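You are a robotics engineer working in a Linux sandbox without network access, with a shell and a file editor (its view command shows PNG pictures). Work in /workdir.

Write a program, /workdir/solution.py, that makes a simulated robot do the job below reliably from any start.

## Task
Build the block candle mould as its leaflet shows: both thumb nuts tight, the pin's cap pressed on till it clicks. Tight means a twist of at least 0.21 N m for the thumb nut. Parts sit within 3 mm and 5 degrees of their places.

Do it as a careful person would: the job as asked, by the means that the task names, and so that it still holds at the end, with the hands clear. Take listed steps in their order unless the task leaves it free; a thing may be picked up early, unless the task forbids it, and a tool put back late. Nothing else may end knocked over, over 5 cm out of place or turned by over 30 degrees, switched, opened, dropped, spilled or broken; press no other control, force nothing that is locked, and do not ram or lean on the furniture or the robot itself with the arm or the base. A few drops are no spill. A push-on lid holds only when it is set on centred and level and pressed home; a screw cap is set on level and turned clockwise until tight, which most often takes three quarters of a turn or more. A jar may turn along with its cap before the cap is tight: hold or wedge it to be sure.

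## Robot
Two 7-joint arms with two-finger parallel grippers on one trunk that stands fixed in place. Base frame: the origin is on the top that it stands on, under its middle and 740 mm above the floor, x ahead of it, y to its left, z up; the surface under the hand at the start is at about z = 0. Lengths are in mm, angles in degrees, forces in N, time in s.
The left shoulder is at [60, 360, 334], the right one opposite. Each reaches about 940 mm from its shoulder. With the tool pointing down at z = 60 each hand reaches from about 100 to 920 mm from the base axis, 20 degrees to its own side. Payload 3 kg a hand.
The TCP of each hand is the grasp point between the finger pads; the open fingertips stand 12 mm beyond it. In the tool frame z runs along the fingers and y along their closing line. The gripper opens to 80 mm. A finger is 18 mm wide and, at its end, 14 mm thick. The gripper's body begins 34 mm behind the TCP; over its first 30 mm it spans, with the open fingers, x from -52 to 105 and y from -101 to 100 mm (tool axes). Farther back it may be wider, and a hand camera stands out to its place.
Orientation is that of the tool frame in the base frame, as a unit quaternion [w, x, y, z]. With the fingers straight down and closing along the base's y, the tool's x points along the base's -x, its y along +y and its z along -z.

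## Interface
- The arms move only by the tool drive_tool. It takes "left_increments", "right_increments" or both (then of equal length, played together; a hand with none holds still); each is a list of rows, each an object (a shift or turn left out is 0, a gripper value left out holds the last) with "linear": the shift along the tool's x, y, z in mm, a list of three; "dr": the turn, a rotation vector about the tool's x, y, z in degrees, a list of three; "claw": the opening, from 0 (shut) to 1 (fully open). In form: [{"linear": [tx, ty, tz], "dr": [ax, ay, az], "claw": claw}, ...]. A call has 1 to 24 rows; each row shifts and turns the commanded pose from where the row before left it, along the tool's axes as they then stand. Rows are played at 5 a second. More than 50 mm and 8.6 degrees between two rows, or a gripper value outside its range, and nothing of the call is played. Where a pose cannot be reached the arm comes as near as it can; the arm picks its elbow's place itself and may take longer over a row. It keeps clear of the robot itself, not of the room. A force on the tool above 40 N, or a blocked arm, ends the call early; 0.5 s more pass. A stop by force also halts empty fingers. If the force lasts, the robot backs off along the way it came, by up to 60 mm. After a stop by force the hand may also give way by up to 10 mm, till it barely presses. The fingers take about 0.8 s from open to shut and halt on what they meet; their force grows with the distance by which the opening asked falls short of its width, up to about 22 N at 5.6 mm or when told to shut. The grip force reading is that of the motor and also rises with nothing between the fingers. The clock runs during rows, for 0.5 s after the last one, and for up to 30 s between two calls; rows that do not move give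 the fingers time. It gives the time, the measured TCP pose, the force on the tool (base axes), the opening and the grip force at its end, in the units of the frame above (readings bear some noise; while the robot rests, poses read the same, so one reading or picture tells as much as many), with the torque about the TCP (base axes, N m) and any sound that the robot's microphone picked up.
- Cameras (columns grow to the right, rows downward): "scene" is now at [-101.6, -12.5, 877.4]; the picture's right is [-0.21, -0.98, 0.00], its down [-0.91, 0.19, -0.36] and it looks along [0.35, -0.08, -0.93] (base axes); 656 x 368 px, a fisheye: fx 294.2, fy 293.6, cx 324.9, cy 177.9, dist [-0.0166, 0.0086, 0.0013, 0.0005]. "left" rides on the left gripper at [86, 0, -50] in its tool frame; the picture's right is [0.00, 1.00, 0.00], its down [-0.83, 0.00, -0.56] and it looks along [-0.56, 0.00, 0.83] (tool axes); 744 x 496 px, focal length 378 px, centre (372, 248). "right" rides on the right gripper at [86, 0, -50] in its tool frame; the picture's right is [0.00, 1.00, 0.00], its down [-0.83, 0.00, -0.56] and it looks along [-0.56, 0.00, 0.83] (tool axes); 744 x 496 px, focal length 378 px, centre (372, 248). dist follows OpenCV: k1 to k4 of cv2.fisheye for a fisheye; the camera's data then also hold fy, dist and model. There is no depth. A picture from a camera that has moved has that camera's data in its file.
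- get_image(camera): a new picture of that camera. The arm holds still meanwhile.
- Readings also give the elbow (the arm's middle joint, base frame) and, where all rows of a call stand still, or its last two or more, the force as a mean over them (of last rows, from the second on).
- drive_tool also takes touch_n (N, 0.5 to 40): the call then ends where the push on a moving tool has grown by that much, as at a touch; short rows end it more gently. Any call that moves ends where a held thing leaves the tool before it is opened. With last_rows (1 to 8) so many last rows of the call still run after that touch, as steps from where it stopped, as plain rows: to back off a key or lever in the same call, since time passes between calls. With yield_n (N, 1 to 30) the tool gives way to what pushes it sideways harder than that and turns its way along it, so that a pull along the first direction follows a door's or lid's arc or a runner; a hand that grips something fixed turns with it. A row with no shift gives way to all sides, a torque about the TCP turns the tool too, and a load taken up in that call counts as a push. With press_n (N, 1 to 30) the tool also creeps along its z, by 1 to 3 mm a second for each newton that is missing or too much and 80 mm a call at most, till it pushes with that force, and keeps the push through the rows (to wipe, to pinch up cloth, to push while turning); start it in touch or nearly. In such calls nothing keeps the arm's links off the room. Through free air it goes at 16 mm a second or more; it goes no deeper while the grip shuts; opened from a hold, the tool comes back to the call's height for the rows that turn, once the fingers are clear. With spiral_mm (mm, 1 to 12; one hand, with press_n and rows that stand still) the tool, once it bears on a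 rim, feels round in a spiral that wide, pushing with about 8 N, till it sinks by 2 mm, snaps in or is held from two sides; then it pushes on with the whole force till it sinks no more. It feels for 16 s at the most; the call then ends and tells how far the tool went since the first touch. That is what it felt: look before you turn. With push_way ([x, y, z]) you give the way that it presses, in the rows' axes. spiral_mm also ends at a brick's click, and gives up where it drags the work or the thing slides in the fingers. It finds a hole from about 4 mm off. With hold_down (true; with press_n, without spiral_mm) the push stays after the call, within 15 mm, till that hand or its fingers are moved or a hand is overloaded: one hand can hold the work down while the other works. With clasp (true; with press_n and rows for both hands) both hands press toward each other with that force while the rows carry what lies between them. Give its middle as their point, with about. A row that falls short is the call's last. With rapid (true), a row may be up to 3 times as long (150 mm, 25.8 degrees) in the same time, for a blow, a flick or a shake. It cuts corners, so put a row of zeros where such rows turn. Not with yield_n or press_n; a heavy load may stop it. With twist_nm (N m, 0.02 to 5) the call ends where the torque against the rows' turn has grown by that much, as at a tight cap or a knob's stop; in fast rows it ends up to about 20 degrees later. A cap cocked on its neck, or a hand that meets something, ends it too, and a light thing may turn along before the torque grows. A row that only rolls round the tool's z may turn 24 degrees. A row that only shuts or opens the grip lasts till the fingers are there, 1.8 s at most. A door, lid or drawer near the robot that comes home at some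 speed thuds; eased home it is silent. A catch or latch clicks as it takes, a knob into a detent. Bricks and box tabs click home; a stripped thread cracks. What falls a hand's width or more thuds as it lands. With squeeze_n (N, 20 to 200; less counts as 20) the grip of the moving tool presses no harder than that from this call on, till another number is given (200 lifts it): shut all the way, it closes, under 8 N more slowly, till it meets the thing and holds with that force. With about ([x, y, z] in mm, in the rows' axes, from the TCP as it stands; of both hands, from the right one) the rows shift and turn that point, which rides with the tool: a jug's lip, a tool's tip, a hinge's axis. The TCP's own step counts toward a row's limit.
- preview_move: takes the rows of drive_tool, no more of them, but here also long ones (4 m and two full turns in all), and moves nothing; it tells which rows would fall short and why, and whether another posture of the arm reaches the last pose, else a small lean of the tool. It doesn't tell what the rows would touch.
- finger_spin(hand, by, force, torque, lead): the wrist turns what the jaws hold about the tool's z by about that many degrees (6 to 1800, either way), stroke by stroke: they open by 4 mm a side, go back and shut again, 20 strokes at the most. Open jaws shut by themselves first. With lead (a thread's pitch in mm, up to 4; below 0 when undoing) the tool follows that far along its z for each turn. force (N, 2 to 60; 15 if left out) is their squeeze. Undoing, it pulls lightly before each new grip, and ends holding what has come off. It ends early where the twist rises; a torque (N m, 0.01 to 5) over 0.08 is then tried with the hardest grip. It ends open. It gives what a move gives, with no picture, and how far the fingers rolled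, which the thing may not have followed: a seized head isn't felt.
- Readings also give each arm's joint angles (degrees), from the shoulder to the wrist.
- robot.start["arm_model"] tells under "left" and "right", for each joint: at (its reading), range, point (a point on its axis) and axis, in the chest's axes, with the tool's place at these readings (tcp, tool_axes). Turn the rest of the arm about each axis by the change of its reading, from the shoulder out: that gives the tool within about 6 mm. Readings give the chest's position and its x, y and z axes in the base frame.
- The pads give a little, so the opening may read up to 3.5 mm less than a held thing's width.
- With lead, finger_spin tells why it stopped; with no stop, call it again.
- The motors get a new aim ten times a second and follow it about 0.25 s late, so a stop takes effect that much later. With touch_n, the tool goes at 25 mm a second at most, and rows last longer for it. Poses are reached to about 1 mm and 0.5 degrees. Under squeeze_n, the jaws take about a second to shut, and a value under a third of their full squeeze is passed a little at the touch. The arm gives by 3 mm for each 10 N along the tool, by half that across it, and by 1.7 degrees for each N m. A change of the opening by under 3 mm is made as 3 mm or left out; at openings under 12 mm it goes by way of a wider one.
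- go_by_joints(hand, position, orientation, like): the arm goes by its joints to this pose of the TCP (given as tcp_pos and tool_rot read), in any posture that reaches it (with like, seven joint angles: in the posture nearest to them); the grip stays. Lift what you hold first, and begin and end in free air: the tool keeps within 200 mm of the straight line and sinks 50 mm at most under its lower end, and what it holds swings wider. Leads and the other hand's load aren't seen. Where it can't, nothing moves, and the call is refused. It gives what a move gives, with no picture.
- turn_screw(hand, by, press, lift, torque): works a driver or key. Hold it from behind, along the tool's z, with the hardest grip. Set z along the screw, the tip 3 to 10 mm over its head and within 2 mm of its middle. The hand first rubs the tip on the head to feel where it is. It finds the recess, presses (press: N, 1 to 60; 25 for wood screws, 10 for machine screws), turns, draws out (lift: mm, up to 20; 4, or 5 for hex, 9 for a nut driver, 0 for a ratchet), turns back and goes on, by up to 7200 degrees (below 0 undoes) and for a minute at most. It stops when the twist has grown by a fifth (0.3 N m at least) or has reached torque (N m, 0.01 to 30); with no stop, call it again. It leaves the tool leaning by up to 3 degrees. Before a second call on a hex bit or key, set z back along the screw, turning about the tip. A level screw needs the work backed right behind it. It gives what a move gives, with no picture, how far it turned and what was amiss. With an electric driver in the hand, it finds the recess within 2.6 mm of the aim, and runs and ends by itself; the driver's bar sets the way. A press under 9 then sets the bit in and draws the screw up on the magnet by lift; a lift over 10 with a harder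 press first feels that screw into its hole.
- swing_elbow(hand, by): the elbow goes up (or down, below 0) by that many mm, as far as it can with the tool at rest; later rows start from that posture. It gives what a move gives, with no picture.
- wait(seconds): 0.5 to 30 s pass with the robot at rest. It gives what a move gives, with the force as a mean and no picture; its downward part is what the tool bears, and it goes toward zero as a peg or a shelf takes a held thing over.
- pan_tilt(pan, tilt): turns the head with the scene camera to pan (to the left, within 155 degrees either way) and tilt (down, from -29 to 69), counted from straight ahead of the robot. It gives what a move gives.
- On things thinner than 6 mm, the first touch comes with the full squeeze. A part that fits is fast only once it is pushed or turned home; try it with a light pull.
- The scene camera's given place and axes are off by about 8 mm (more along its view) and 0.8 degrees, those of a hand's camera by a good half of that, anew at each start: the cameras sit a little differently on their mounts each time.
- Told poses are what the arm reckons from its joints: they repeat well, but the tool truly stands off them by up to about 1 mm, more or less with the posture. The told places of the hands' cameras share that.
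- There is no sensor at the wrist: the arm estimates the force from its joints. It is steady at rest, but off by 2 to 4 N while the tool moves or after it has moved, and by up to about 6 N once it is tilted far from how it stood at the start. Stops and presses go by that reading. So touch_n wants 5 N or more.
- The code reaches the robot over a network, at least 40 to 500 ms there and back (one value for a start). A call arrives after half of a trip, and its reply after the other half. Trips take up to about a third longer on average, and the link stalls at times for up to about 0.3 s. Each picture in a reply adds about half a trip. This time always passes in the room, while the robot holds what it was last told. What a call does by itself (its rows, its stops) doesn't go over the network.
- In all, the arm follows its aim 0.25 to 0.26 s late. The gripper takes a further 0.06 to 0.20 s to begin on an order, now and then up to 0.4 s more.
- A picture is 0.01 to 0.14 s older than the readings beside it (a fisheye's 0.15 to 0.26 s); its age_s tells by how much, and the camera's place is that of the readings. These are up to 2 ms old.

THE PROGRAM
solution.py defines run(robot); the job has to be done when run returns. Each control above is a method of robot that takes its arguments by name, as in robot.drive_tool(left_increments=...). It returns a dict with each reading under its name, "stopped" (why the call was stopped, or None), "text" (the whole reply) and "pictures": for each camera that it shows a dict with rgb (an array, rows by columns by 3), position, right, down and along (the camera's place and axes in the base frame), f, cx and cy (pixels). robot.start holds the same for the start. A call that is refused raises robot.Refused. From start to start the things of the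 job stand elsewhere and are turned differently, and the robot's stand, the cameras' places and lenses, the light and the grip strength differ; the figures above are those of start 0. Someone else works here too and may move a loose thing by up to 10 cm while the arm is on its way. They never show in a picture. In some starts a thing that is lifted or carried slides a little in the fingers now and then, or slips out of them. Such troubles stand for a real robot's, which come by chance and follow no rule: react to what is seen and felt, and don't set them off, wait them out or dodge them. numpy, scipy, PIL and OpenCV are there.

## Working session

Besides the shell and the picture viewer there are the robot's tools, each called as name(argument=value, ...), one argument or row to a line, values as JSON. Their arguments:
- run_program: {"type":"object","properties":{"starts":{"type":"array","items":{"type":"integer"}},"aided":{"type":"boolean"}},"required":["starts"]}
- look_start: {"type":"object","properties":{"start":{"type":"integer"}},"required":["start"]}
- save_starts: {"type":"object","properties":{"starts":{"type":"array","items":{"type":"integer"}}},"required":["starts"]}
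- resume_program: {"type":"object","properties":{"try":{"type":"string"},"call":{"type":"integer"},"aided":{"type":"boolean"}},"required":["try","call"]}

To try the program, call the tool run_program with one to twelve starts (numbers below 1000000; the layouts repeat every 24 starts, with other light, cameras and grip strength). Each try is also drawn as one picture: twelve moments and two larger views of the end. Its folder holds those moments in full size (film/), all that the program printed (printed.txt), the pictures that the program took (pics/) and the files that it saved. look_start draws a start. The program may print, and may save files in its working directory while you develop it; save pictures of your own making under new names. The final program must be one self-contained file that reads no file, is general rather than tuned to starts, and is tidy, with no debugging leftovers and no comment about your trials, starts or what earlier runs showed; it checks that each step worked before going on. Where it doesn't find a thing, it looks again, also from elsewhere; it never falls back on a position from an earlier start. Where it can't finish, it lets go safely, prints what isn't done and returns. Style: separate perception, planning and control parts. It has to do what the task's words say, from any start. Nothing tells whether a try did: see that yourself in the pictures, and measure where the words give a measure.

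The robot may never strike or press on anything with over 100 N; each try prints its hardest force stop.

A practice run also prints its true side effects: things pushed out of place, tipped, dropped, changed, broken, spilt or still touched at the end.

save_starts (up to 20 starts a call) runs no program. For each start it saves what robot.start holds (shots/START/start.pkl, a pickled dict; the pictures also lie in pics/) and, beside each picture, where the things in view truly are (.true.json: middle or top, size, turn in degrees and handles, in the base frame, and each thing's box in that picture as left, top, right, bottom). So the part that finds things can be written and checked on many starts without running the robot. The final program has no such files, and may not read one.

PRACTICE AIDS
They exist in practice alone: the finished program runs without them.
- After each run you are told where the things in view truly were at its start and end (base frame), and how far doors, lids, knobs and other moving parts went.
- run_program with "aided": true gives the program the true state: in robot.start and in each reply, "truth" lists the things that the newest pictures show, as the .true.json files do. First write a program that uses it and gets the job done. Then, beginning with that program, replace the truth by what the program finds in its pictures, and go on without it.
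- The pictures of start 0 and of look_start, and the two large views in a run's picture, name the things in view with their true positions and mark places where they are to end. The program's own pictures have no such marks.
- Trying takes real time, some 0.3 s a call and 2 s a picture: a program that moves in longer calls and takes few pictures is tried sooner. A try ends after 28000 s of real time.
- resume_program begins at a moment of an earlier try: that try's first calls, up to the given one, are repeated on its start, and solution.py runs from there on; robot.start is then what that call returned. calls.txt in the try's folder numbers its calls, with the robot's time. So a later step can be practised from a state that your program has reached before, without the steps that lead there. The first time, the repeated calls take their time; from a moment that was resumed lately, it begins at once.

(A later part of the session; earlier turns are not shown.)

```bash
cd /workdir && cat src/70_lookout.py
```

```text
# Points on the table for pictures from above, each with the yaw of the hand; the later rounds look from elsewhere.
OVERVIEWS = (((350, -430, 0), (350, -60, 0)), ((270, -560, -40), (260, -150, 30)), ((300, -330, 25), (380, -620, 0)))
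# Yaws and pitches of the hand for pictures from near by.
SIDES = ((0, 34), (70, 12), (-70, 12), (0, 55), (0, 8), (140, 30), (70, 34), (-70, 34), (-120, 30))
LOOSE = ((BASE, 1), (RACK, 1), (FRAME, 1), (BAR, 1), (PAD, 1), (NUT, 2), (CAP, 1))
UNCALIBRATED = (7, 7, 5, 1, 1, 2)  # how far off a camera may show a thing before its place on the hand is known


def slacks(thing):
    """How far off its place a thing may seem to stand if it was left alone, and how far if it was nudged."""
    yaw = np.degrees(0.3 / thing.kind.girth) if thing.kind.period else 0.01
    if thing.fallen:
        return np.array([0.8, 0.8, 0.8, 0.7, 0.7, yaw]), np.array([2, 2, 2, 2, 2, 3 * yaw])
    if thing.on is None:
        return np.array([1, 1, 0.8, 0.05, 0.05, yaw]), np.array([4, 4, 1.2, 0.1, 0.1, 10 * yaw])
    lean = 1.5 if thing.kind is PIN else 0.4
    return np.array([0.6, 0.6, 0.4, lean, lean, yaw]), np.array([1.5, 1.5, 2.5, 3, 3, 3 * yaw])


class Lookout:
    """Takes pictures and keeps the scene up to date."""

    def __init__(self, scene, planner, pilot):
        self.scene, self.planner, self.pilot = scene, planner, pilot

    def look_at(self, arm, target, distance, yaw, pitch):
        """A picture of a point from so far away, or None where the arm can't go there."""
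        pose = shift(*target) @ turn(z=yaw) @ FINGERS_DOWN @ turn(y=pitch)
        pose = pose @ shift(*-carry(arm.told_mount, [0, 0, distance]))
        clutter = self.scene.clutter()
        postures, strain = self.planner.stances(arm.side, pose, clutter)
        if not len(postures) or strain[0] > 4 or arm.grip and min(
                clutter.distance(carry(pose, arm.load)).min() - 25, *arm.model.load_gap(postures[0], arm.load)) < 0:
            return None
        try:
            self.pilot.travel(arm, postures[0])
        except Refusal:
            return None
        arm.play([{}])
        return arm.look()

    def overview(self, places):
        views = [self.look_at(self.pilot.arms['right'], (x, y, 0), 600, yaw, 34) for x, y, yaw in places]
        return list(filter(None, views))

    def views_around(self, arm, target):
        """Pictures of a point from near by, from one side after another."""
        for yaw, pitch in SIDES:
            view = self.look_at(arm, target, 400, bearing(arm.model.shoulder, target) + yaw, pitch)
            if view:
                yield view

    def calibrate(self, arm, thing):
        """Finds where the arm's camera sits and how far its joints read off, from pictures of a large thing."""
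        shape, blockers, views, poses = thing.kind.shape, self.scene.blockers(thing), [], []
        for view in self.views_around(arm, carry(thing.pose, [0, 0, 20])):
            seen = track([view], shape, thing.pose, UNCALIBRATED, blockers)
            if seen.support > 0.6:
                views.append(view)
                poses.append(seen.pose)
        strays = functools.partial(arm.model.strays, [view.posture for view in views])
        mount, zeros, scatter = calibration(views, poses, strays) if len(views) > 3 else (None, None, np.inf)
        log('calibrated', arm.side, len(views), round(scatter, 2), as_step(inverse(arm.told_mount) @ mount).round(2) if mount is not None else '', zeros)
        if scatter > 1:
            raise Trouble(f'the {arm.side} camera has too few pictures that agree on the {thing.kind.name}')
        arm.mount, arm.zeros, arm.calibrated = mount, zeros, True
        arm.correct(views)
        pose = track(views, shape, thing.pose, UNCALIBRATED, blockers).pose
        log('  at', as_step(pose).round(2))
        thing.put(levelled(pose, 0))

    def survey(self):
        """Calibrates the right camera and finds all the things of the job."""
        arm, views = self.pilot.arms['right'], []
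        for places in OVERVIEWS:
            views += self.overview(places)
            if not arm.calibrated:
                seen = best_of(seen for view in views for seen in Table([view]).find(BASE, ()))
                if seen.support < 0.6:
                    continue
                self.scene.things = [Thing(BASE, seen.pose)]
                try:
                    self.calibrate(arm, self.scene.things[0])
                except Trouble as trouble:
                    print(f'Trouble: {trouble}.')
                    self.scene.things, views = [], []
                    continue
                arm.correct(views)
            self.scene.table = Table(views)
            for kind, count in LOOSE:
                for _ in range(count - len(self.scene.all_of(kind))):
                    self.discover(kind)
            if not self.missing():
                self.note_surroundings()
                return
        raise Impasse(f'no picture shows the {" or the ".join(self.missing())}')

    def missing(self):
        return [kind.name for kind, count in LOOSE if len(self.scene.all_of(kind)) < count]

    def search(self, kind):
        """The pose of a thing that lies on the table clear of the known things, or None."""
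        known, berth = Clutter(self.scene.placed), min(kind.shape.corners[:, :2].max() + 8, 25)
        seen = best_of(seen for seen in self.scene.table.find(kind, self.scene.blockers())
                       if known.distance(seen.pose[:3, 3] + 10 * UP) > berth)
        log('search', kind.name, as_step(seen.pose).round(1), round(seen.support, 2))
        return levelled(seen.pose, kind.rest[2, 3]) if seen.support > 0.45 else None

    def discover(self, kind):
        pose = self.search(kind)
        if pose is not None:
            thing, views = Thing(kind, pose), self.scene.table.views
            self.scene.things.append(thing)
            for slot in rack_slots(thing) if kind is RACK else ():
                rivals = [other for other in rack_slots(thing) if np.allclose(other.place, slot.place)]
                if slot.kind is max(rivals, key=lambda other: paint_merit(views, other.kind, other.pose)[0]).kind:
                    self.scene.things.append(Thing(slot.kind, slot.place, thing))

    def note_surroundings(self):
        """Adds what the arms must keep clear of: the frame's rest, the leaflets and any other things."""
        scene, table = self.scene, self.scene.table
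        frame, bar = scene.all_of(FRAME)[0].pose, scene.all_of(BAR)[0].pose
        side = np.sign(carry(inverse(frame), bar[:3, 3])[1])
        scene.rests = [Seat(FRAME, frame, 0), Seat(BAR, bar, 0)]
        scene.things.append(Thing(REST, upright(*carry(frame, [0, 26 * side, 0])[:2], 0, yaw_of(frame))))
        back = table.covered[table.covered[:, 0] > 430]
        back = back[table.room(back - [18, 0, 0]) > 0]
        for seen in table.find(LEAFLET, scene.blockers(), back, (-102, -78)):
            others = scene.all_of(LEAFLET)
            if len(others) < 2 and all(apart(seen.pose, other.pose) > 400 for other in others):
                scene.things.append(Thing(LEAFLET, seen.pose))
                log('leaflet', seen.pose[:3, 3].round(), round(yaw_of(seen.pose)), round(seen.support, 2))
        scene.strangers = table.strangers(scene.clutter())

    def shapes_of(self, thing):
        """A thing's own shape and then, as the frame hides most of the base, its shape with the frame on it."""
        shape, frames = thing.kind.shape, [frame for frame in self.scene.all_of(FRAME) if frame.on is thing]
        return [shape, *(shape.joined([(FRAME.shape, frame.place)]) for frame in frames)]

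    def follow(self, views, thing):
        """Corrects a thing's pose by some pictures. Gives whether they show it, or None if it is out of sight."""
        for shape in self.shapes_of(thing):
            seen, moved = find_again(views, shape, thing.anchor, *slacks(thing), self.scene.blockers(thing))
            if seen.points < 20:
                return None
            if seen.support >= (0.4 if thing.on or thing.fallen else 0.55):
                break
        else:
            return False
        if moved:
            log('  MOVED', thing.kind.name, as_step(inverse(thing.anchor) @ seen.pose))
            sunk = shift(z=thing.anchor[2, 3] - seen.pose[2, 3]) @ seen.pose
            thing.put(sunk if thing.on or thing.fallen else levelled(sunk, sunk[2, 3]), thing.on)
        thing.drift = inverse(thing.anchor) @ seen.pose
        return True

    def confirm(self, views, *things):
        """Follows some things, each after what it stands on. The latest picture has to show them, too."""
        for thing in dict.fromkeys(other for thing in things for other in (thing.on, thing) if other):
            if self.follow(views, thing) is False or (len(views) > 1 and not self.shows(views[-1], thing)):
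                thing.astray = True
                raise Trouble(f'the {thing.kind.name} is not seen where it should be')

    def confirm_upright(self, views, pin):
        """A stricter check on the pin, which from one side can look much the same once it has toppled."""
        seen = track(views, PIN.shape, pin.anchor, slacks(pin)[0], self.scene.blockers(pin))
        if seen.points >= 80 and seen.support < 0.53:
            pin.astray = True
            raise Trouble('the pin is not seen standing')

    def shows(self, view, thing):
        sightings = (fit([view], shape, thing.pose, thing.pose, slacks(thing)[0], self.scene.blockers(thing), (2, 1.5))
                     for shape in self.shapes_of(thing))
        return any(seen.points < 20 or seen.support > 0.35 for seen in sightings)

    def gauge(self, views, part, place, most):
        """How high a part stands over a place on its stud, from nothing up to the most."""
        seen = track(views, part.kind.shape, shift(z=most / 2) @ place, np.array([0.4, 0.4, most / 3, 0.1, 0.1, 0.01]),
                     self.scene.blockers(part))
        if seen.support < 0.4:
            part.astray = True
            raise Trouble(f'the {part.kind.name} is not seen on its stud')
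        part.put(seen.pose, part.on)
        log('  gauge', round(seen.pose[2, 3] - place[2, 3], 2))
        return seen.pose[2, 3] - place[2, 3]

    def look_round(self, seats):
        """Looks at the whole table again, and from near by for each thing that is astray."""
        scene, views = self.scene, self.overview(OVERVIEWS[0])
        if views:
            scene.table = Table(views)
            for thing in scene.things:
                if thing.on is None and thing.kind not in (LEAFLET, REST) and not thing.astray:
                    thing.astray = self.follow(views, thing) is False
        for thing in scene.things:
            if thing.astray:
                self.hunt(thing, seats)

    def likely_places(self, thing):
        """A thing's last place, a place where the pictures from above show its like, and places all round."""
        yield thing.middle[:2]
        pose = None if thing.kind in RACKED else self.search(thing.kind)
        if pose is not None:
            yield pose[:2, 3]
        yield from thing.middle[:2] + ring(250, 6)

    def hunt(self, thing, seats):
        """Looks for a thing from near by, at one place after another, till it is sure. Checks on its neighbours."""
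        best, best_views = best_of([]), []
        for place in self.likely_places(thing):
            middle = np.r_[np.clip(place, [130, -680], [480, 280]), 0]
            views = list(itertools.islice(self.views_around(self.pilot.arms['right'], middle), 4))
            if len(views) > 1:
                for large in self.scene.placed:
                    if large.kind in (BASE, RACK) and apart(large.pose, shift(*middle)) < 200:
                        self.follow(views, large)
                seen = self.seek(views, thing, middle, seats)
                if seen.support > best.support:
                    best, best_views = seen, views
            if best.support > 0.62:
                break
        if not self.settle(thing, best):
            raise Impasse(f'no picture shows the {thing.kind.name} any more')
        for other in self.scene.placed:
            if other.on and apart(other.pose, thing.pose) < 150 and self.follow(best_views, other) is False:
                other.astray = True
                self.settle(other, self.seek(best_views, other, np.r_[other.middle[:2], 0], seats))
                other.astray = False

    def seek(self, views, thing, middle, seats):
        """The best sighting of a thing: at its last place, in a seat or slot, or lying anyhow near a point."""
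        scene, kind, blockers = self.scene, thing.kind, self.scene.blockers()
        load = [(part.kind.shape, part.place) for part in scene.things if part.on is thing]
        shape = kind.shape.joined(load) if load else kind.shape
        homes = [thing] + [Thing(kind, shift(z=height) @ seat.place, seat.on)
                           for seat in scene.vacant(kind) + scene.vacant(kind, seats)
                           if apart(seat.pose, shift(*middle)) < 180 for height in np.arange(0, seat.depth, 8)]

        def judged(seen, on=None):
            seen = credit(views, kind, seen, 0 if on else 0.3)
            return Sighting(seen.pose, (seen.support + 0.05 * bool(on)) * (not scene.is_taken(kind, seen.pose)),
                            seen.points, on)

        found = [judged(track(views, shape, home.anchor, slacks(home)[1], blockers), home.on) for home in homes]
        if all(seen.support < (0.75 if seen.on else 0.8) for seen in found):
            ground = Ground(middle, scene.blockers(*scene.all_of(LEAFLET)))
            for seen in ground.find(views, kind, shape, yaw_of(thing.pose), blockers):
                found.append(judged(seen))
                if found[-1].support > 0.8 and kind.steepest < 180:
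                    break
        seen = fullest(kind, found)  # dev
        log('  SEEK', kind.name, as_step(seen.pose).round(1), round(seen.support, 2), seen.on and seen.on.kind.name, sorted(round(float(s.support), 2) for s in found)[-4:])
        return fullest(kind, found)

    @staticmethod
    def settle(thing, seen):
        """Takes a sighting for a thing's new place, if it is good enough. Gives whether it was."""
        if seen.support < 0.48:
            return False
        pose = seen.pose
        if seen.on is None and tilt_of(pose) < (12 if thing.kind.steepest == 180 and pose[2, 3] < 2.5 else 3):
            pose = levelled(pose, pose[2, 3] * (pose[2, 3] > 2.5))
        expected = thing.middle
        thing.put(pose, seen.on)
        thing.astray = False
        print(f'The {thing.kind.name} is found {np.linalg.norm((thing.middle - expected)[:2]):.0f} mm',
              f'from where it was thought to be, tilted by {tilt_of(pose):.0f} degrees.')
        return True
```

```bash
cd /workdir && cat src/20_kit.py; cat tmp/barstat.py
```

```text
# ================================================================================================
# The kit
# ================================================================================================

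class Shape:
    """The edges that a camera can see of a thing, and boxes that fill it."""

    def __init__(self, spacing, *solids):
        self.spacing = spacing
        self.solids = np.array(solids)
        self.skin = np.concatenate([box_skin(solid, max(5.0, spacing)) for solid in solids])
        self.corners = np.concatenate([box_skin(solid, 999) for solid in solids])
        self.sketch = np.r_[self.corners, self.skin[::len(self.skin) // 20]]  # a few points that show its bulk
        self.edges = np.zeros((0, 4, 3))  # a point, the edge's way, and the normals of its two faces
        self.rods, self.domes = [], []

    def line(self, start, end, face, other_face):
        start, way = np.array(start, float), np.subtract(end, start)
        count = max(1, round(np.linalg.norm(way) / self.spacing) - 1)
        samples = [[start + way * (k + 1) / (count + 1), unit(way), face, other_face]
                   for k in range(count)]
        self.edges = np.concatenate([self.edges, samples])
        return self

    def rim(self, outline, z, up=1, hole=False):
        """The border of a face that looks up or down; outlines run anticlockwise."""
        for start, end in zip(outline, np.roll(outline, -1, axis=0)):
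            side = [0, 0, up] if hole else np.cross([*unit(end - start), 0], [0, 0, 1])
            self.line([*start, z], [*end, z], [0, 0, up], side)
        return self

    def prism(self, outline, low, high):
        ways = np.c_[unit(np.roll(outline, -1, axis=0) - outline), np.zeros(len(outline))]
        for corner, before, after in zip(outline, np.roll(ways, 1, axis=0), ways):
            if np.cross(before, after)[2] > 0:
                self.line([*corner, low], [*corner, high], *np.cross([before, after], [0, 0, 1]))
        return self.rim(outline, high).rim(outline, low, up=-1)

    def bore(self, outline, low, high):
        return self.rim(outline, high, hole=True).rim(outline, low, up=-1, hole=True)

    def dome(self, radius, top, fillet):
        """The rounded upper border of a round thing, which shows only as its outline."""
        self.domes.append((radius - fillet, top - fillet, fillet))
        return self

    def rod(self, radius, low, high, x=0.0):
        self.rods.append((radius, low, high, x))
        return self

    def joined(self, parts):
        """This shape with others on it, which are given with their places, turned by quarter turns."""
        whole = copy.copy(self)
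        for shape, place in parts:
            edges = shape.edges @ place[:3, :3].T
            edges[:, 0] += place[:3, 3]
            whole.edges = np.concatenate([whole.edges, edges[::3]])
            whole.solids = np.concatenate([whole.solids, np.sort(carry(place, shape.solids), axis=1)])
        return whole

    def seen_from(self, eye):
        """Points on the edges that face an eye, and the edges' ways there."""
        facing = np.einsum('nk,nfk->nf', unit(eye - self.edges[:, 0]), self.edges[:, 2:]).max(axis=1)
        seen = [self.edges[facing > 0.12, :2]]
        for radius, low, high, x in self.rods:
            off = eye[:2] - [x, 0]
            if np.linalg.norm(off) > 2 * radius:
                heights = np.linspace(low, high, round((high - low) / self.spacing) + 2)[1:-1]
                for side in (1, -1):
                    angle = np.arctan2(off[1], off[0]) + side * np.arccos(radius / np.linalg.norm(off))
                    seen.append([[[x + radius * np.cos(angle), radius * np.sin(angle), z], [0, 0, 1]]
                                 for z in heights])
        for radius, z, fillet in self.domes:
            sight = eye - z * UP
            axes = np.linalg.svd(sight[None])[2][1:]
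            normals = ring(1, 180) @ axes
            normals += np.outer(radius * np.linalg.norm(normals[:, :2], axis=1) + fillet, sight) / (sight @ sight)
            loop = (radius * unit(normals * [1, 1, 0]) + fillet * unit(normals) + z * UP)[np.r_[:180, 0]]
            run = np.r_[0, np.linalg.norm(np.diff(loop @ axes.T, axis=0), axis=1).cumsum()]
            count = 40 if radius > 3 else int(np.clip(7000 / np.linalg.norm(sight), 16, 80))  # more on a tip near by
            marks = np.linspace(0, run[-1], count, endpoint=False)
            points = np.transpose([np.interp(marks, run, values) for values in loop.T])
            ways = unit(np.roll(points, -1, axis=0) - np.roll(points, 1, axis=0))
            seen.append(np.stack([points, ways], axis=1)[points[:, 2] > z + 0.05 * fillet])
        return np.concatenate(seen).transpose(1, 0, 2)


def level_spots(outline, z):
    return np.c_[outline, np.full(len(outline), z)]


def axis_spots(low, high):
    return np.outer(np.linspace(low, high, 6), [0, 0, 1])


BASE_TOP, POST_TOP, BAR_TOP, STUD_TIP, STUD_X, SOCKET_AT = 21.0, 107.0, 125.0, 138.0, 78.0, 36.0
THREAD, LEAD = 6.5, 1.0  # how far a nut is screwed down from where it drops to, and how far with each turn
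SOCKETS = rectangle(SOCKET_AT, SOCKET_AT)


def base_shape():
    studs = [solid for x in (-STUD_X, STUD_X)
             for solid in drum(6, (BASE_TOP, POST_TOP), x) + drum(3, (POST_TOP, STUD_TIP), x)]
    shape = Shape(3.0, box(95, 56, (0, BASE_TOP)), *studs).prism(rectangle(95, 56), 0, BASE_TOP)
    shape.rim(rectangle(24, 24), BASE_TOP, hole=True)
    for x, y in SOCKETS:
        shape.rim(rectangle(9.5, 9.5, x, y), BASE_TOP, hole=True)
    for x in (-STUD_X, STUD_X):
        shape.rod(6, BASE_TOP, POST_TOP, x).rod(3, POST_TOP + 2, STUD_TIP - 2, x)
    return shape


def post_shape():
    side = np.array([(-9, -9), (-2.5, -9), (-2.5, -5), (2.5, -5), (2.5, -9)])
    outline = np.concatenate([side @ turn(z=90 * k)[:2, :2].T for k in range(4)])
    ribs = [box(x, y, (0, 100)) for x in ((-9, -2.5), (2.5, 9)) for y in ((-9, -2.5), (2.5, 9))]
    shape = Shape(5.0, box(5, 5, (0, 100)), *ribs).prism(outline, 0, 100)
    shape.spacing = 1.3
    return shape.rim(outline, 100).rim(outline, 0, up=-1)


def wall_shape():
    shape = Shape(4.0, box(30.5, 2, (0, 86))).prism(rectangle(30.5, 2), 0, 86)
    shape.spacing = 1.0
    for x in (-30.5, 30.5):
        for z, up in ((0, -1), (86, 1)):
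            shape.line([x, -2, z], [x, 2, z], [0, 0, up], [np.sign(x), 0, 0])
    return shape


def frame_shape():
    half = np.array([(-47, -47), (47, -47), (47, -13), (90, -13), (90, 13), (47, 13)])
    rails = [box(*spans, (0, 10)) for rail in ((-47, -29), (29, 47))
             for spans in ((47, rail), (rail, 47))]
    shape = Shape(3.0, *rails, box((47, 90), 13, (0, 10)), box((-90, -47), 13, (0, 10)))
    shape.prism(np.r_[half, -half], 0, 10).prism(rectangle(29, 29)[::-1], 0, 10)
    return shape.bore(ring(3.75, 12, STUD_X), 0, 10).bore(ring(3.75, 12, -STUD_X), 0, 10)


def bar_shape():
    shape = Shape(3.0, box(90, 9, (0, 8))).prism(rectangle(90, 9), 0, 8).bore(ring(3.3, 12), 0, 8)
    return shape.bore(ring(3.75, 12, STUD_X), 0, 8).bore(ring(3.75, 12, -STUD_X), 0, 8)


def nut_shape():
    shape = Shape(2.0, *drum(13.8, (4, 14)), box(4.8, 4.8, (0, 4))).bore(ring(3.1, 12), 0, 14).rim(ring(13.8, 36), 14)
    return shape.rod(13.8, 4, 14).rim(ring(13.8, 36), 4, up=-1).rod(6.8, 0, 4).rim(ring(6.8, 18), 0, up=-1)


def rack_shape():
    shape = Shape(5.0, box(73.3, 126.2, (0, 18))).prism(rectangle(73.3, 126.2), 0, 18)
    for x, y in rectangle(25, 25, -26.5, 78.5):
        shape.rim(rectangle(10, 10, x, y), 18, hole=True)
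    return shape.rim(ring(11.4, 24, 50.4, 78.5), 18, hole=True)


@dataclass(eq=False)
class Hold:
    """A way to hold a part: the tool's pose in the part's frame, and the width between the fingers."""
    pose: np.ndarray
    width: float
    cost: float = 0.0
    rough: bool = False  # good only for moving the part to a better spot


def tip_depth(pitch):
    """How far the fingertips of a leaning hand reach below its grasp point."""
    return 12 * np.cos(np.radians(pitch)) + 9 * np.sin(np.radians(abs(pitch)))


def holds(width, floor, places, yaws, pitches=(0, 12, -12, 25, -25, 38, -38, 50), cost=0.0):
    """Holds whose fingertips reach down to a floor, at places (x, y) of the part turned by yaws."""
    return [Hold(turn(z=yaw) @ shift(x, y, floor + tip_depth(pitch)) @ FINGERS_DOWN @ turn(y=pitch),
                 width, cost + abs(pitch) / 12 + 0.3 * rank)
            for (rank, (x, y)), yaw, pitch in itertools.product(enumerate(places), yaws, pitches)]


def presses(floor, pitches):
    """Poses of the shut fingers with their tips, or the lower edge of these, at a height over the origin."""
    edges = np.sign(pitches) * (12 * np.sin(np.radians(np.abs(pitches))) - 9 * np.cos(np.radians(pitches)))
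    return [hold for pitch, x in zip(pitches, edges) for hold in holds(0, floor, [(x, 0)], ALL_ROUND, [pitch])]


def rough_holds(width, rim, yaws, cost=4.0):
    """Holds on the near side of a low part by a leaning hand, whose fingertips reach just past a rim."""
    leans = ((-12, 2, 11.3), (-18, 2, 12.3), (-24, 2, 13.1), (46, 2, 11.1), (51, 6, 9))  # pitch, floor, reach
    return [Hold(hold.pose, width, cost + floor / 4 + 4 / bite, True)
            for (pitch, floor, reach), bite in itertools.product(leans, (6, 2))
            for hold in holds(width, floor, [(np.sign(pitch) * (rim + reach - bite), 0)], yaws, [pitch])]


@dataclass(eq=False)
class Kind:
    """One sort of thing. Its frame has the origin under its middle and z up, as it is built in."""
    name: str
    shape: Shape
    paint: str
    spots: np.ndarray  # points inside it, where a camera sees its paint
    period: float = 180.0  # the turn about z after which it looks the same
    rest: np.ndarray = field(default_factory=shift)  # how it is laid out on the table
    steepest: float = 0.0  # how far from upright it can be once it has fallen
    reversible: bool = False  # whether it is the same upside down
    holds: list = field(default_factory=list)

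    @property
    def height(self):
        return self.shape.corners[:, 2].max()

    @property
    def girth(self):
        """How far it reaches out from its axis."""
        return np.linalg.norm(self.shape.corners[:, :2], axis=1).max()

    @property
    def flips(self):
        return [shift(), shift(z=self.height) @ turn(x=180)][:1 + self.reversible]

    @property
    def twins(self):
        """The turns that leave it looking the same."""
        return [flip @ turn(z=yaw) for flip in self.flips for yaw in np.arange(0, 360, self.period or 22.5)]


BASE = Kind('base', base_shape(), 'metal', level_spots(np.r_[[(0, 0)], rectangle(88, 49)], 18))
RACK = Kind('rack', rack_shape(), 'wood', period=360.0,
            spots=level_spots(np.r_[[(30, 0)], rectangle(45, 118, 20), rectangle(18, 40, 45)], 16))
LEAFLET = Kind('leaflet', Shape(12.0, box(210, (0, 4), (0, 297))).prism(rectangle(210, 2, 0, 2), 0, 297),
               'paper', np.array([(x, 2, 6) for x in (0, -200, -100, 100, 200)]), 360.0, turn(x=-27))
REST = Kind('rest', Shape(5.0, box(42, 75, (0, 12))), 'wood', np.zeros((0, 3)))
PAD = Kind('pad', Shape(2.0, box(23, 23, (0, 14))).prism(rectangle(23, 23), 0, 14)
           .rim(ring(11, 24), 14, hole=True), 'pink', level_spots(ring(17, 8), 12), 90.0, steepest=180)
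PIN = Kind('pin', Shape(3.0, *drum(2, (0, 118)), *drum(10, (0, 5))).rod(2, 6, 117)
           .rim(ring(9.85, 24), 4.8).rim(ring(9.85, 24), 0.2, up=-1).dome(2, 118, 0.5),
           'metal', axis_spots(5, 110), 0.0, steepest=120)
POST = Kind('post', post_shape(), 'metal', axis_spots(25, 95), 90.0, steepest=90, reversible=True)
WALL, WALL_SPOTS = wall_shape(), np.array([(x, 0, z) for z in (50, 80) for x in (0, -20, 20)])
FLUTED_WALL = Kind('fluted wall', WALL, 'teal', WALL_SPOTS, steepest=90, reversible=True)
SMOOTH_WALL = Kind('smooth wall', WALL, 'amber', WALL_SPOTS, steepest=90, reversible=True)
FRAME = Kind('frame', frame_shape(), 'black',
             level_spots(np.r_[ring(38, 4), rectangle(38, 38), [(62, 0), (-62, 0)]], 8),
             rest=shift(z=12), steepest=25)
BAR = Kind('bar', bar_shape(), 'red', level_spots([(x, 0) for x in (12, -12, 45, -45, 66, -66)], 6),
           rest=shift(z=12), steepest=25)
NUT = Kind('nut', nut_shape(), 'brass', level_spots(ring(8.5, 6), 12), 0.0, steepest=180)
CAP = Kind('cap', Shape(1.5, *drum(9, (0, 14))).rim(ring(9, 36), 0, up=-1).rod(9, 0, 12)
           .dome(9, 15, 3), 'black', level_spots(np.r_[[(0, 0)], ring(4, 5)], 8), 0.0, steepest=180)
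RACKED = (PIN, POST, FLUTED_WALL, SMOOTH_WALL)

HALVES, QUARTERS, ALL_ROUND = (0, 180), (0, 90, 180, 270), np.arange(0, 360, 22.5)
PAD.holds = holds(46, 5.5, [(0, 0), (-15, 0), (15, 0)], QUARTERS, (0, 15, -15, 30, -30, -38, 50))
PAD.holds += [hold for skew in (0, 10, -10, 20, -20) for hold in
              rough_holds(46 + abs(skew) / 2, 19 - abs(skew) / 3, np.add(QUARTERS, skew), 4 + abs(skew) / 8)]
PIN.holds = holds(4, 98, [(0, 0)], ALL_ROUND)
POST.holds = holds(18, 77, [(0, 0)], QUARTERS)
FLUTED_WALL.holds = SMOOTH_WALL.holds = holds(61, 71, [(0, 0)], (90, 270)) + holds(4, 71, [(0, 0)], HALVES, cost=8)
FRAME.holds = holds(18, 1, [(17, 38), (17, -38), (-17, 38), (-17, -38)], HALVES) + holds(
    26, 1, [(60, 0), (-60, 0)], HALVES)
BAR.holds = holds(18, 1, [(-14, 0), (14, 0), (-45, 0), (45, 0)], HALVES)
NUT.holds = holds(27.5, 3, [(0, 0)], ALL_ROUND) + rough_holds(27.5, 0, np.arange(0, 360, 11.25))
CAP.holds = holds(18, 2, [(0, 0)], ALL_ROUND) + rough_holds(18, 0, np.arange(0, 360, 11.25))
# The base is taken by the web between two sockets, with a corner of each fingertip in one of them.
BASE.holds = [hold for pitch in (40, -28) for hold in holds(50, 14.5, [(np.sign(pitch) * 38, 0)], (90, 270), [pitch])]
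CAP_PUSHES, DRAGS = presses(19, (0, 20, -20, 35, -35)), presses(4, (0, 18, -18, 35, 47, 56))


@dataclass(eq=False)
class Seat:
    """Where a part belongs on another, and through what depth it is guided on its way down."""
    kind: Kind
    place: np.ndarray
    depth: float
    on: object = None
    drops: tuple = (0,)  # the heights above its place at which it may be let go
    guides: list = field(default_factory=list)  # the seats of the parts whose tops lead it in
    tilt: float = None  # for a spot on the table where a fallen part is tipped over: the tilt that it is to end at
    sweep: np.ndarray = None  # for a spot where a part serves as a rake: the level step that it then goes through
    part: object = None  # what sits in it
    fast: bool = False  # whether that is screwed tight or has clicked home

    @property
    def pose(self):
        return self.place if self.on is None else self.on.pose @ self.place

    @property
    def mouth(self):
        """Its pose, moved as far as the tops of its guides stand off their own places."""
        if not self.guides:
            return self.pose
        tops = [[0, 0, guide.kind.height] for guide in self.guides]
        due = np.array([carry(guide.pose, top) for guide, top in zip(self.guides, tops)])[:, :2] @ [1, 1j]
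        seen = np.array([carry(guide.part.pose, top) for guide, top in zip(self.guides, tops)])[:, :2] @ [1, 1j]
        off = (seen - due).mean()
        yaw = np.angle((seen[-1] - seen[0]) * np.conj(due[-1] - due[0]), deg=True) if len(due) > 1 else 0
        return shift(off.real, off.imag) @ self.pose @ turn(z=yaw)

    @property
    def done(self):
        return self.part is not None and (self.fast or self.kind not in (NUT, CAP))

    def misfit(self, thing):
        """How far off this seat a thing is, as a share of what is allowed."""
        off = inverse(self.pose) @ thing.pose
        if self.kind is NUT:
            off[2, 3] = max(off[2, 3], 0)
        return max(np.linalg.norm(off[:3, 3]) / (3.8 if self.kind is CAP else 2.8), tilt_of(off) / 4)


def leaflet_steps(base):
    """The seats of the leaflet's steps 2 to 9, in their order."""
    pad = Seat(PAD, shift(z=17), 4, base, drops=(0, 1))
    pin = Seat(PIN, shift(z=26), 5, base, guides=[pad])
    posts = [Seat(POST, shift(x, y, 7), 14, base) for x, y in SOCKETS]
    walls = [Seat(kind, turn(z=90 * k) @ shift(0, -SOCKET_AT, BASE_TOP), POST_TOP - BASE_TOP, base,
                  drops=(17, 22, 28), guides=[posts[k], posts[(k + 1) % 4]])
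             for kind, k in ((FLUTED_WALL, 1), (FLUTED_WALL, 3), (SMOOTH_WALL, 0), (SMOOTH_WALL, 2))]
    return [pad, pin, *posts, *walls, Seat(FRAME, shift(z=POST_TOP), 31, base),
            Seat(BAR, shift(z=117), 27, base, guides=[pin]),
            *(Seat(NUT, shift(x, 0, BAR_TOP + THREAD), 6.5, base) for x in (-STUD_X, STUD_X)),
            Seat(CAP, shift(z=136), 8, base, guides=[pin])]


def rack_slots(rack):
    """The rack's slots; either kind of wall may stand in those of the walls."""
    return [Seat(PIN, shift(50.4, 78.5, 5), 13, rack),
            *(Seat(POST, shift(x, y, 5), 13, rack) for x, y in rectangle(25, 25, -26.5, 78.5)),
            *(Seat(kind, shift(-26.5, 3.5 - 38 * k, 5), 13, rack)
              for k in range(4) for kind in (FLUTED_WALL, SMOOTH_WALL))]


@dataclass(eq=False)
class Thing:
    """A thing in the room. Its place is counted from what it stands on, and moves with that."""
    kind: Kind
    place: np.ndarray
    on: object = None
    drift: np.ndarray = field(default_factory=shift)  # how far off its place the latest pictures show it
    astray: bool = False  # whether it has to be looked for

    @property
    def anchor(self):
        return self.place if self.on is None else self.on.pose @ self.place

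    @property
    def pose(self):
        return self.anchor @ self.drift

    @property
    def middle(self):
        return carry(self.pose, [0, 0, self.kind.height / 2])

    @property
    def fallen(self):
        return self.on is None and tilt_of(self.place) > 1

    @property
    def overturned(self):
        """Whether it is a low part that lies on its side or on its head."""
        return self.kind.steepest == 180 and tilt_of(self.pose) > 45

    def moved(self, step):
        """Its like, a step away."""
        return Thing(self.kind, shift(*step) @ self.pose)

    def put(self, pose, on=None):
        self.place, self.on, self.drift = pose if on is None else inverse(on.pose) @ pose, on, shift()


def hand_solids(opening):
    """Boxes that fill the gripper and its camera, in the tool frame; the first six are the fingers."""
    fingers = [box(half, np.sort(side * (opening / 2 + np.array(out))), span) for side in (1, -1)
               for half, out, span in ((9, (0, 14), (-10, 12)), (10.5, (0, 21), (-22, -10)),
                                       (10.5, (0, 27), (-35, -22)))]
    return np.array([*fingers, box(22, 101, (-103, -34)), box((-52, -22), 16, (-76, -38)),
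                     box((76, 117), 14, (-80, -41)), box((22, 100), 14, (-103, -66)),
                     box(30, 98, (-150, -103)), box(45, 45, (-170, -100))])
import pickle,glob,re,sys
for d in sorted(glob.glob('runs/0[3-9]*')):
    try: T=pickle.load(open(d+'/events.pkl','rb'))['truth']
    except Exception: continue
    if not T: continue
    L=open(d+'/log.txt').read().split('\n'); cur=None; call=0
    for i,l in enumerate(L):
        m=re.match(r'(\d+) ',l)
        if m: call=int(m[1])
        if l.startswith('MOVE '): cur=l.split()[1] if l.endswith('base') else None; downs=[]; side=l.split()[2]
        if cur in('bar','frame') and l.startswith('  down'): downs.append((float(l.split()[-1]),call,'stop' if 'stopped' in L[i-1] or 'stopped' in L[i-2] else 'free'))
        if cur in('bar','frame') and l.startswith('  sits'):
            nm='centring bar' if cur=='bar' else 'top frame'
            tr=[t for n,t in T if t['name']==nm and call-2<=n<=call+1]; b=[t for n,t in T if t['name']=='mould base' and n<=call+1]
            at=[[t['foot_top_z'] for n,t in T if t['name']==nm and n==c][:1] for _,c,_ in downs]
            z=float(l.split('[')[1].split(']')[0].split()[2])
            if tr and (cur=='bar' or abs(downs[0][0])>1 or tr[-1]['foot_top_z'][0]!=107): print(d[5:],cur,side[0],[(a,s) for a,_,s in downs],at,'sits',z,'true',tr[-1]['foot_top_z'],'***' if tr[-1]['foot_top_z'][1] not in(117,125) else '')
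```

```bash
cd /workdir && OMP_NUM_THREADS=1 timeout 500 python3 tmp/barstat.py 2>&1 | grep -E "^0(4[6-9]|5)" | cut -c1-170
```

```text
048_start217 frame r [(1.4, 'stop')] [[[107.0, 117.0]]] sits 0.14 true [107.0, 117.0] 
048_start217 bar r [(1.5, 'stop')] [[[117.0, 127.0]]] sits 0.55 true [117.0, 125.0] 
048_start218 bar l [(0.7, 'free')] [[[117.0, 127.0]]] sits 0.48 true [117.0, 127.0] ***
048_start220 frame r [(1.2, 'stop')] [[[106.0, 128.0]]] sits -0.01 true [107.0, 117.0] 
048_start220 bar r [(2.0, 'stop')] [[[119.0, 127.0]]] sits 0.63 true [119.0, 127.0] ***
048_start223 frame r [(10.8, 'stop'), (-0.9, 'free')] [[[118.0, 129.0]], [[107.0, 117.0]]] sits -0.73 true [107.0, 117.0] 
048_start223 bar l [(2.7, 'stop'), (1.2, 'stop')] [[[118.0, 127.0]], [[117.0, 125.0]]] sits -0.25 true [117.0, 125.0] 
048_start226 bar r [(-0.1, 'stop')] [[[117.0, 125.0]]] sits -0.3 true [117.0, 125.0] 
048_start227 bar r [(1.3, 'stop')] [[[117.0, 127.0]]] sits 0.18 true [117.0, 127.0] ***
048_start230 bar r [(0.1, 'stop')] [[[117.0, 125.0]]] sits 0.24 true [117.0, 125.0] 
048_start232 bar r [(0.0, 'stop')] [[[117.0, 125.0]]] sits 0.34 true [117.0, 125.0] 
048_start235 frame r [(11.6, 'stop'), (0.1, 'stop')] [[[116.0, 130.0]], [[107.0, 117.0]]] sits 0.01 true [107.0, 117.0] 
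048_start235 bar r [(-0.1, 'stop')] [[[117.0, 125.0]]] sits 0.01 true [117.0, 125.0] 
048_start236 bar r [(-0.3, 'stop')] [[[117.0, 125.0]]] sits 0.13 true [117.0, 125.0] 
048_start238 frame r [(8.0, 'stop'), (0.7, 'stop')] [[[112.0, 131.0]], [[106.0, 121.0]]] sits 0.3 true [107.0, 117.0] 
048_start238 bar r [(0.7, 'stop')] [[[117.0, 126.0]]] sits 0.16 true [117.0, 125.0] 
052_start217 bar r [(-0.2, 'stop')] [[[117.0, 125.0]]] sits -0.0 true [117.0, 125.0] 
052_start220 bar r [(0.0, 'stop')] [[[117.0, 125.0]]] sits 0.22 true [117.0, 125.0] 
052_start223 frame r [(11.3, 'stop'), (-0.4, 'stop')] [[[119.0, 129.0]], [[107.0, 117.0]]] sits -0.3 true [107.0, 117.0] 
052_start223 bar l [(-0.4, 'stop')] [[[117.0, 125.0]]] sits -0.18 true [117.0, 125.0] 
052_start231 bar r [(0.2, 'stop')] [[[117.0, 125.0]]] sits -0.12 true [117.0, 125.0] 
052_start235 bar r [(0.0, 'stop')] [[[117.0, 125.0]]] sits 0.04 true [117.0, 125.0] 
052_start236 bar r [(-0.1, 'stop')] [[[117.0, 125.0]]] sits 0.04 true [117.0, 125.0] 
053_start223 bar l [(0.2, 'stop')] [[[117.0, 125.0]]] sits -0.05 true [117.0, 125.0] 
053_start223 bar r [(2.0, 'stop')] [[[119.0, 127.0]]] sits 0.81 true [119.0, 127.0] ***
053_start231 frame r [(5.1, 'stop'), (0.0, 'stop')] [[[106.0, 130.0]], [[107.0, 117.0]]] sits -0.1 true [107.0, 117.0] 
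053_start231 bar r [(-0.2, 'stop')] [[[117.0, 125.0]]] sits -0.2 true [117.0, 125.0] 
053_start231 bar r [(1.1, 'stop')] [[[119.0, 127.0]]] sits 0.34 true [119.0, 127.0] ***
053_start235 frame r [(10.0, 'stop'), (0.3, 'free')] [[[114.0, 130.0]], [[107.0, 118.0]]] sits -0.35 true [107.0, 117.0] 
053_start235 bar r [(-0.3, 'stop')] [[[117.0, 125.0]]] sits 0.21 true [117.0, 125.0] 
053_start235 bar r [(-0.2, 'stop')] [[[117.0, 125.0]]] sits -0.09 true [117.0, 125.0] 
053_start235 bar l [(-0.6, 'free')] [[[117.0, 125.0]]] sits -0.04 true [117.0, 125.0] 
054_start217 bar r [(1.6, 'stop')] [[[119.0, 127.0]]] sits 0.85 true [119.0, 127.0] ***
054_start217 bar r [(1.6, 'stop')] [[[119.0, 127.0]]] sits 0.57 true [119.0, 127.0] ***
054_start217 bar r [(0.6, 'stop')] [[[117.0, 127.0]]] sits 0.57 true [117.0, 127.0] ***
054_start223 frame r [(10.8, 'stop'), (-1.3, 'free')] [[[119.0, 129.0]], [[107.0, 117.0]]] sits -0.84 true [107.0, 117.0] 
054_start223 bar l [(-0.1, 'stop')] [[[117.0, 125.0]]] sits -0.22 true [117.0, 125.0] 
054_start223 bar r [(0.3, 'stop')] [[[117.0, 126.0]]] sits 0.26 true [117.0, 125.0] 
054_start231 bar r [(2.0, 'stop')] [[[119.0, 127.0]]] sits 0.28 true [119.0, 127.0] ***
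054_start231 bar r [(-0.0, 'stop')] [[[117.0, 125.0]]] sits -0.33 true [117.0, 125.0] 
054_start235 frame r [(11.2, 'stop'), (0.2, 'free')] [[[117.0, 130.0]], [[107.0, 118.0]]] sits -0.04 true [107.0, 117.0] 
054_start235 bar r [(-0.2, 'stop')] [[[117.0, 125.0]]] sits 0.29 true [117.0, 125.0] 
054_start235 bar l [(1.6, 'stop')] [[[119.0, 127.0]]] sits 0.54 true [119.0, 127.0] ***
056_start108 bar r [(-0.0, 'stop')] [[[117.0, 125.0]]] sits -0.0 true [117.0, 125.0] 
056_start109 frame r [(12.6, 'stop'), (0.4, 'stop')] [[[119.0, 131.0]], [[107.0, 118.0]]] sits -0.44 true [107.0, 117.0] 
056_start109 bar l [(0.9, 'stop')] [[[117.0, 126.0]]] sits 0.13 true [117.0, 125.0] 
056_start110 bar r [(0.1, 'stop')] [[[117.0, 125.0]]] sits 0.27 true [117.0, 125.0] 
056_start111 frame r [(10.4, 'stop'), (-0.9, 'free')] [[[118.0, 129.0]], [[107.0, 117.0]]] sits 0.28 true [107.0, 117.0] 
056_start111 bar r [(0.2, 'stop')] [[[117.0, 127.0]]] sits -0.3 true [117.0, 125.0] 
056_start112 frame r [(8.1, 'stop'), (-0.4, 'stop')] [[[111.0, 130.0]], [[107.0, 119.0]]] sits -0.19 true [107.0, 117.0] 
056_start112 bar r [(0.7, 'stop')] [[[117.0, 127.0]]] sits 0.14 true [117.0, 125.0] 
056_start113 bar r [(-0.0, 'stop')] [[[117.0, 127.0]]] sits 0.13 true [117.0, 127.0] ***
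056_start114 bar r [(1.0, 'stop')] [[[119.0, 127.0]]] sits 0.61 true [119.0, 127.0] ***
056_start115 frame r [(3.7, 'stop'), (0.2, 'stop')] [[[106.0, 130.0]], [[106.0, 123.0]]] sits -1.06 true [107.0, 117.0] 
056_start115 bar r [(-0.3, 'stop')] [[[117.0, 125.0]]] sits 0.26 true [117.0, 125.0] 
056_start116 frame r [(1.5, 'stop')] [[[107.0, 118.0]]] sits 0.4 true [107.0, 117.0] 
056_start116 bar r [(1.1, 'stop')] [[[117.0, 127.0]]] sits -0.28 true [117.0, 125.0] 
056_start117 bar r [(1.2, 'stop')] [[[119.0, 127.0]]] sits 0.76 true [119.0, 127.0] ***
056_start118 bar r [(-0.1, 'stop')] [[[117.0, 125.0]]] sits 0.17 true [117.0, 125.0] 
056_start119 bar r [(-1.6, 'stop')] [[[117.0, 125.0]]] sits 0.09 true [117.0, 125.0] 
```

```bash
cd /workdir && grep -n "MOVE bar" -A60 runs/056_start117/log.txt | cut -c1-200 | head -120
```

```text
973:MOVE bar right at [-45.   0.  13.] lean 0 drop 0 cost 1.9 to [ 349.7  -390.95  117.05] base
974-525 963s drive r 2  p [ 408.1 -391.9  329.4] z [-0.    0.01] F [-0.4 -0.1 -1. ] M [-0.23 -0.03 -0.08] w 33.5   
975-526 966s go_by r 0  p [ 347.2 -673.2  329.9] z [0.   0.01] F [2.5 0.5 0.9] M [-0.29  0.23 -0.07] w 33.5 [ -49  -21    1  141    1   60 -143]  
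976-527 967s drive r 1  p [ 347.2 -673.   330. ] z [-0.  0.] F [2.3 0.6 1. ] M [-0.32  0.21 -0.06] w 33.5   
977-528 preview_move every row is in reach
978-529 image right
979-   track 346 bar [529] d [-0.2   0.06 -0.2  -0.    0.   -0.  ] z 11.8 sup 0.99 164
980-530 973s drive r 22  p [ 347.5 -672.8   88.7] z [ 0. -0.] F [1.8 2.2 1.2] M [-0.31  0.16  0.02] w 33.5 [ -47   10   -1  152    0   19 -142]  
981-531 image right
982-   track 347 bar [529, 531] d [ 0.36  0.29 -0.66  0.    0.   -0.04] z 11.3 sup 0.92 337
983-532 976s drive r 5  p [ 346.1 -671.7   49.1] z [ 0. -0.] F [-0.5  2.1  1.1] M [-0.32 -0.28  0.11] w 33.5   
984-533 image right
985-   track 348 bar [529, 531, 533] d [ 0.48  0.34 -0.65  0.    0.   -0.06] z 11.3 sup 0.89 459
986-534 979s drive r 8 {'touch_n': 9} p [ 346.5 -672.6   24.7] z [ 0. -0.] F [0.3 1.2 3.6] M [-0.31 -0.13  0.03] w 33.5 [ -47   22    0  149    0    9 -142]  
987-535 980s drive r 2  p [ 346.3 -672.4   24.6] z [ 0. -0.] F [-0.6  1.4  4.9] M [-0.3  -0.14  0.06] w 17.4   
988-  gripped 17.4
989-536 982s drive r 6  p [ 346.1 -672.    48.5] z [ 0. -0.] F [-0.7  1.1  0.5] M [-0.27 -0.24 -0.11] w 17.4   
990-537 984s drive r 5  p [ 347.4 -672.1   90.1] z [-0.01  0.  ] F [-0.2 -0.3 -1.3] M [ 0.03 -0.01 -0.01] w 17.4   
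991-538 988s drive r 13  p [ 345.7 -673.1  330.4] z [0. 0.] F [ 1.5  3.  -1.6] M [-0.3   0.05 -0.05] w 17.4 [ -48  -21    0  141    0   60 -142]  
992-539 image right
993-   track 349 bar [539] d [ 0.23  0.04  0.21  0.01  0.03 -0.26] z 317.6 sup 0.49 45
994-  SLID [-0.46  0.22 -0.35 -0.04  0.    0.29]
995-540 990s go_by r 0  p [ 386.9 -531.4  367.9] z [ 0.01 -0.06] F [-0.1 -1.4  1. ] M [ 0.19 -0.13  0.  ] w 17.4 [   0  -38  -23  147  -18   68 -148]  
996-541 993s go_by r 0  p [ 395.  -390.4  329.9] z [0. 0.] F [-0.3  0.1  2.1] M [-0.32 -0.03 -0.09] w 17.4 [  45  -54  -44  152  -35   75 -154]  
997-542 994s drive r 1  p [ 395.  -390.6  330.1] z [-0.  0.] F [0.9 0.  1.5] M [-0.23  0.1  -0.07] w 17.4   
998-543 preview_move every row is in reach
999-544 image right
1000-   track 350 bar [544] d [-0.01  0.46  0.03  0.    0.01  0.57] z 317.2 sup 0.24 45
1001-  SLID [-0.9  -0.01  0.33  0.03  4.09 -0.08]
1002-   track 351 base [544] d [-0.26  0.07  0.5  -0.   -0.   -0.01] z 0.5 sup 0.8 137
1003-   track 352 base [544] d [-0.18  0.21  0.76 -0.01 -0.   -0.14] z 0.8 sup 0.85 136
1004-   track 353 pin [544] d [ 0.05 -0.28 -0.    0.03 -0.12 -0.  ] z 26.5 sup 0.91 87
1005-545 998s drive r 11  p [ 395.  -391.5  213.3] z [ 0.   -0.01] F [-2.1  0.7  3.4] M [-0.24 -0.27  0.02] w 17.4 [  46  -44  -57  162  -46   55 -152]  
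1006-546 999s drive r 4  p [ 394.9 -419.   212.5] z [ 0.   -0.01] F [0.3 1.7 1.7] M [-0.41  0.04 -0.1 ] w 17.4   
1007-547 image right
1008-   track 354 bar [547] d [ 0.03 -0.16  0.02  0.05  0.01 -0.06] z 195.9 sup 0.71 48
1009-548 1002s drive r 7  p [ 394.  -362.8  213.1] z [-0.  0.] F [1.2 0.4 0.7] M [-0.04 -0.18 -0.05] w 17.4 [  49  -42  -55  163  -43   54 -149]  
1010-549 image right
1011-   track 355 bar [549] d [ 0.11 -0.04 -0.03  0.01  0.   -0.04] z 196.5 sup 0.78 49
1012-550 1004s drive r 4  p [ 394.8 -390.6  212.8] z [-0.  0.] F [ 1.1  2.3 -0.5] M [-0.39  0.26 -0.01] w 17.4   
1013-551 image right
1014-   track 356 bar [551] d [ 0.08 -0.   -0.01 -0.04  0.01 -0.02] z 196.3 sup 0.71 49
1015-   track 357 base [547, 549, 544, 551] d [-0.25 -0.22  0.26 -0.   -0.   -0.02] z 0.3 sup 0.87 704
1016-   track 358 pin [547, 549, 544, 551] d [ 0.02 -0.13 -0.17 -0.07 -0.   -0.  ] z 26.1 sup 0.79 198
1017-   track 359 pin [547, 549, 544, 551] d [-0.6  -0.19 -0.43 -0.1   0.18 -0.  ] z 25.8 sup 0.82 202
1018-552 1008s drive r 8  p [ 396.6 -391.6  172.6] z [-0.06 -0.01] F [0.5 1.7 4.5] M [-0.35 -0.14 -0.08] w 17.4 [  53  -35  -65  161  -45   49 -153]  
1019-553 image right
1020-   track 360 bar [553] d [ 0.02  0.1   0.06 -0.03  0.02  0.18] z 159.0 sup 0.65 49
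1021-   track 361 base [547, 549, 544, 551, 553] d [-0.27 -0.23  0.34 -0.    0.   -0.03] z 0.3 sup 0.86 911
1022-   track 362 pin [547, 549, 544, 551, 553] d [ 0.03 -0.12 -0.2  -0.07  0.03 -0.  ] z 26.1 sup 0.8 197
1023-   track 363 pin [547, 549, 544, 551, 553] d [-0.58 -0.17 -0.5  -0.09  0.17 -0.  ] z 25.8 sup 0.82 201
1024-554 1011s drive r 3  p [ 397.  -391.7  163.4] z [-0.07 -0.  ] F [1.7 1.5 0.8] M [-0.48  0.08  0.04] w 17.4   
1025-555 image right
1026-   track 364 bar [555] d [ 0.01  0.1   0.05 -0.06  0.01  0.2 ] z 150.2 sup 0.71 49
1027-   track 365 base [547, 549, 551, 553, 555] d [-0.29 -0.22  0.35  0.01  0.01 -0.05] z 0.4 sup 0.87 972
1028-   track 366 pin [547, 549, 551, 553, 555] d [ 0.06 -0.07 -0.17 -0.04  0.05 -0.  ] z 26.2 sup 0.74 110
1029-   track 367 pin [547, 549, 551, 553, 555] d [ 0.6  -0.13 -0.52 -0.08 -0.4   0.  ] z 25.8 sup 0.76 108
1030-556 1014s drive r 4  p [ 397.  -391.9  159.1] z [-0.07 -0.  ] F [1.7 0.5 1.2] M [-0.28  0.16 -0.06] w 17.4   
1031-557 1015s drive r 5  p [ 397.1 -391.9  159.1] z [-0.07 -0.  ] F [-0.8  0.4  0.9] M [-0.2  -0.08 -0.15] w 17.4   
1032-558 1017s drive r 5  p [ 396.  -391.6  159.2] z [-0.07 -0.  ] F [0.8 0.1 1. ] M [-0.25  0.24 -0.17] w 17.4   
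1033-559 1019s drive r 5  p [ 396.7 -391.4  159.3] z [-0.06  0.  ] F [0.1 1.3 1.4] M [-0.29  0.05 -0.05] w 17.4   
```

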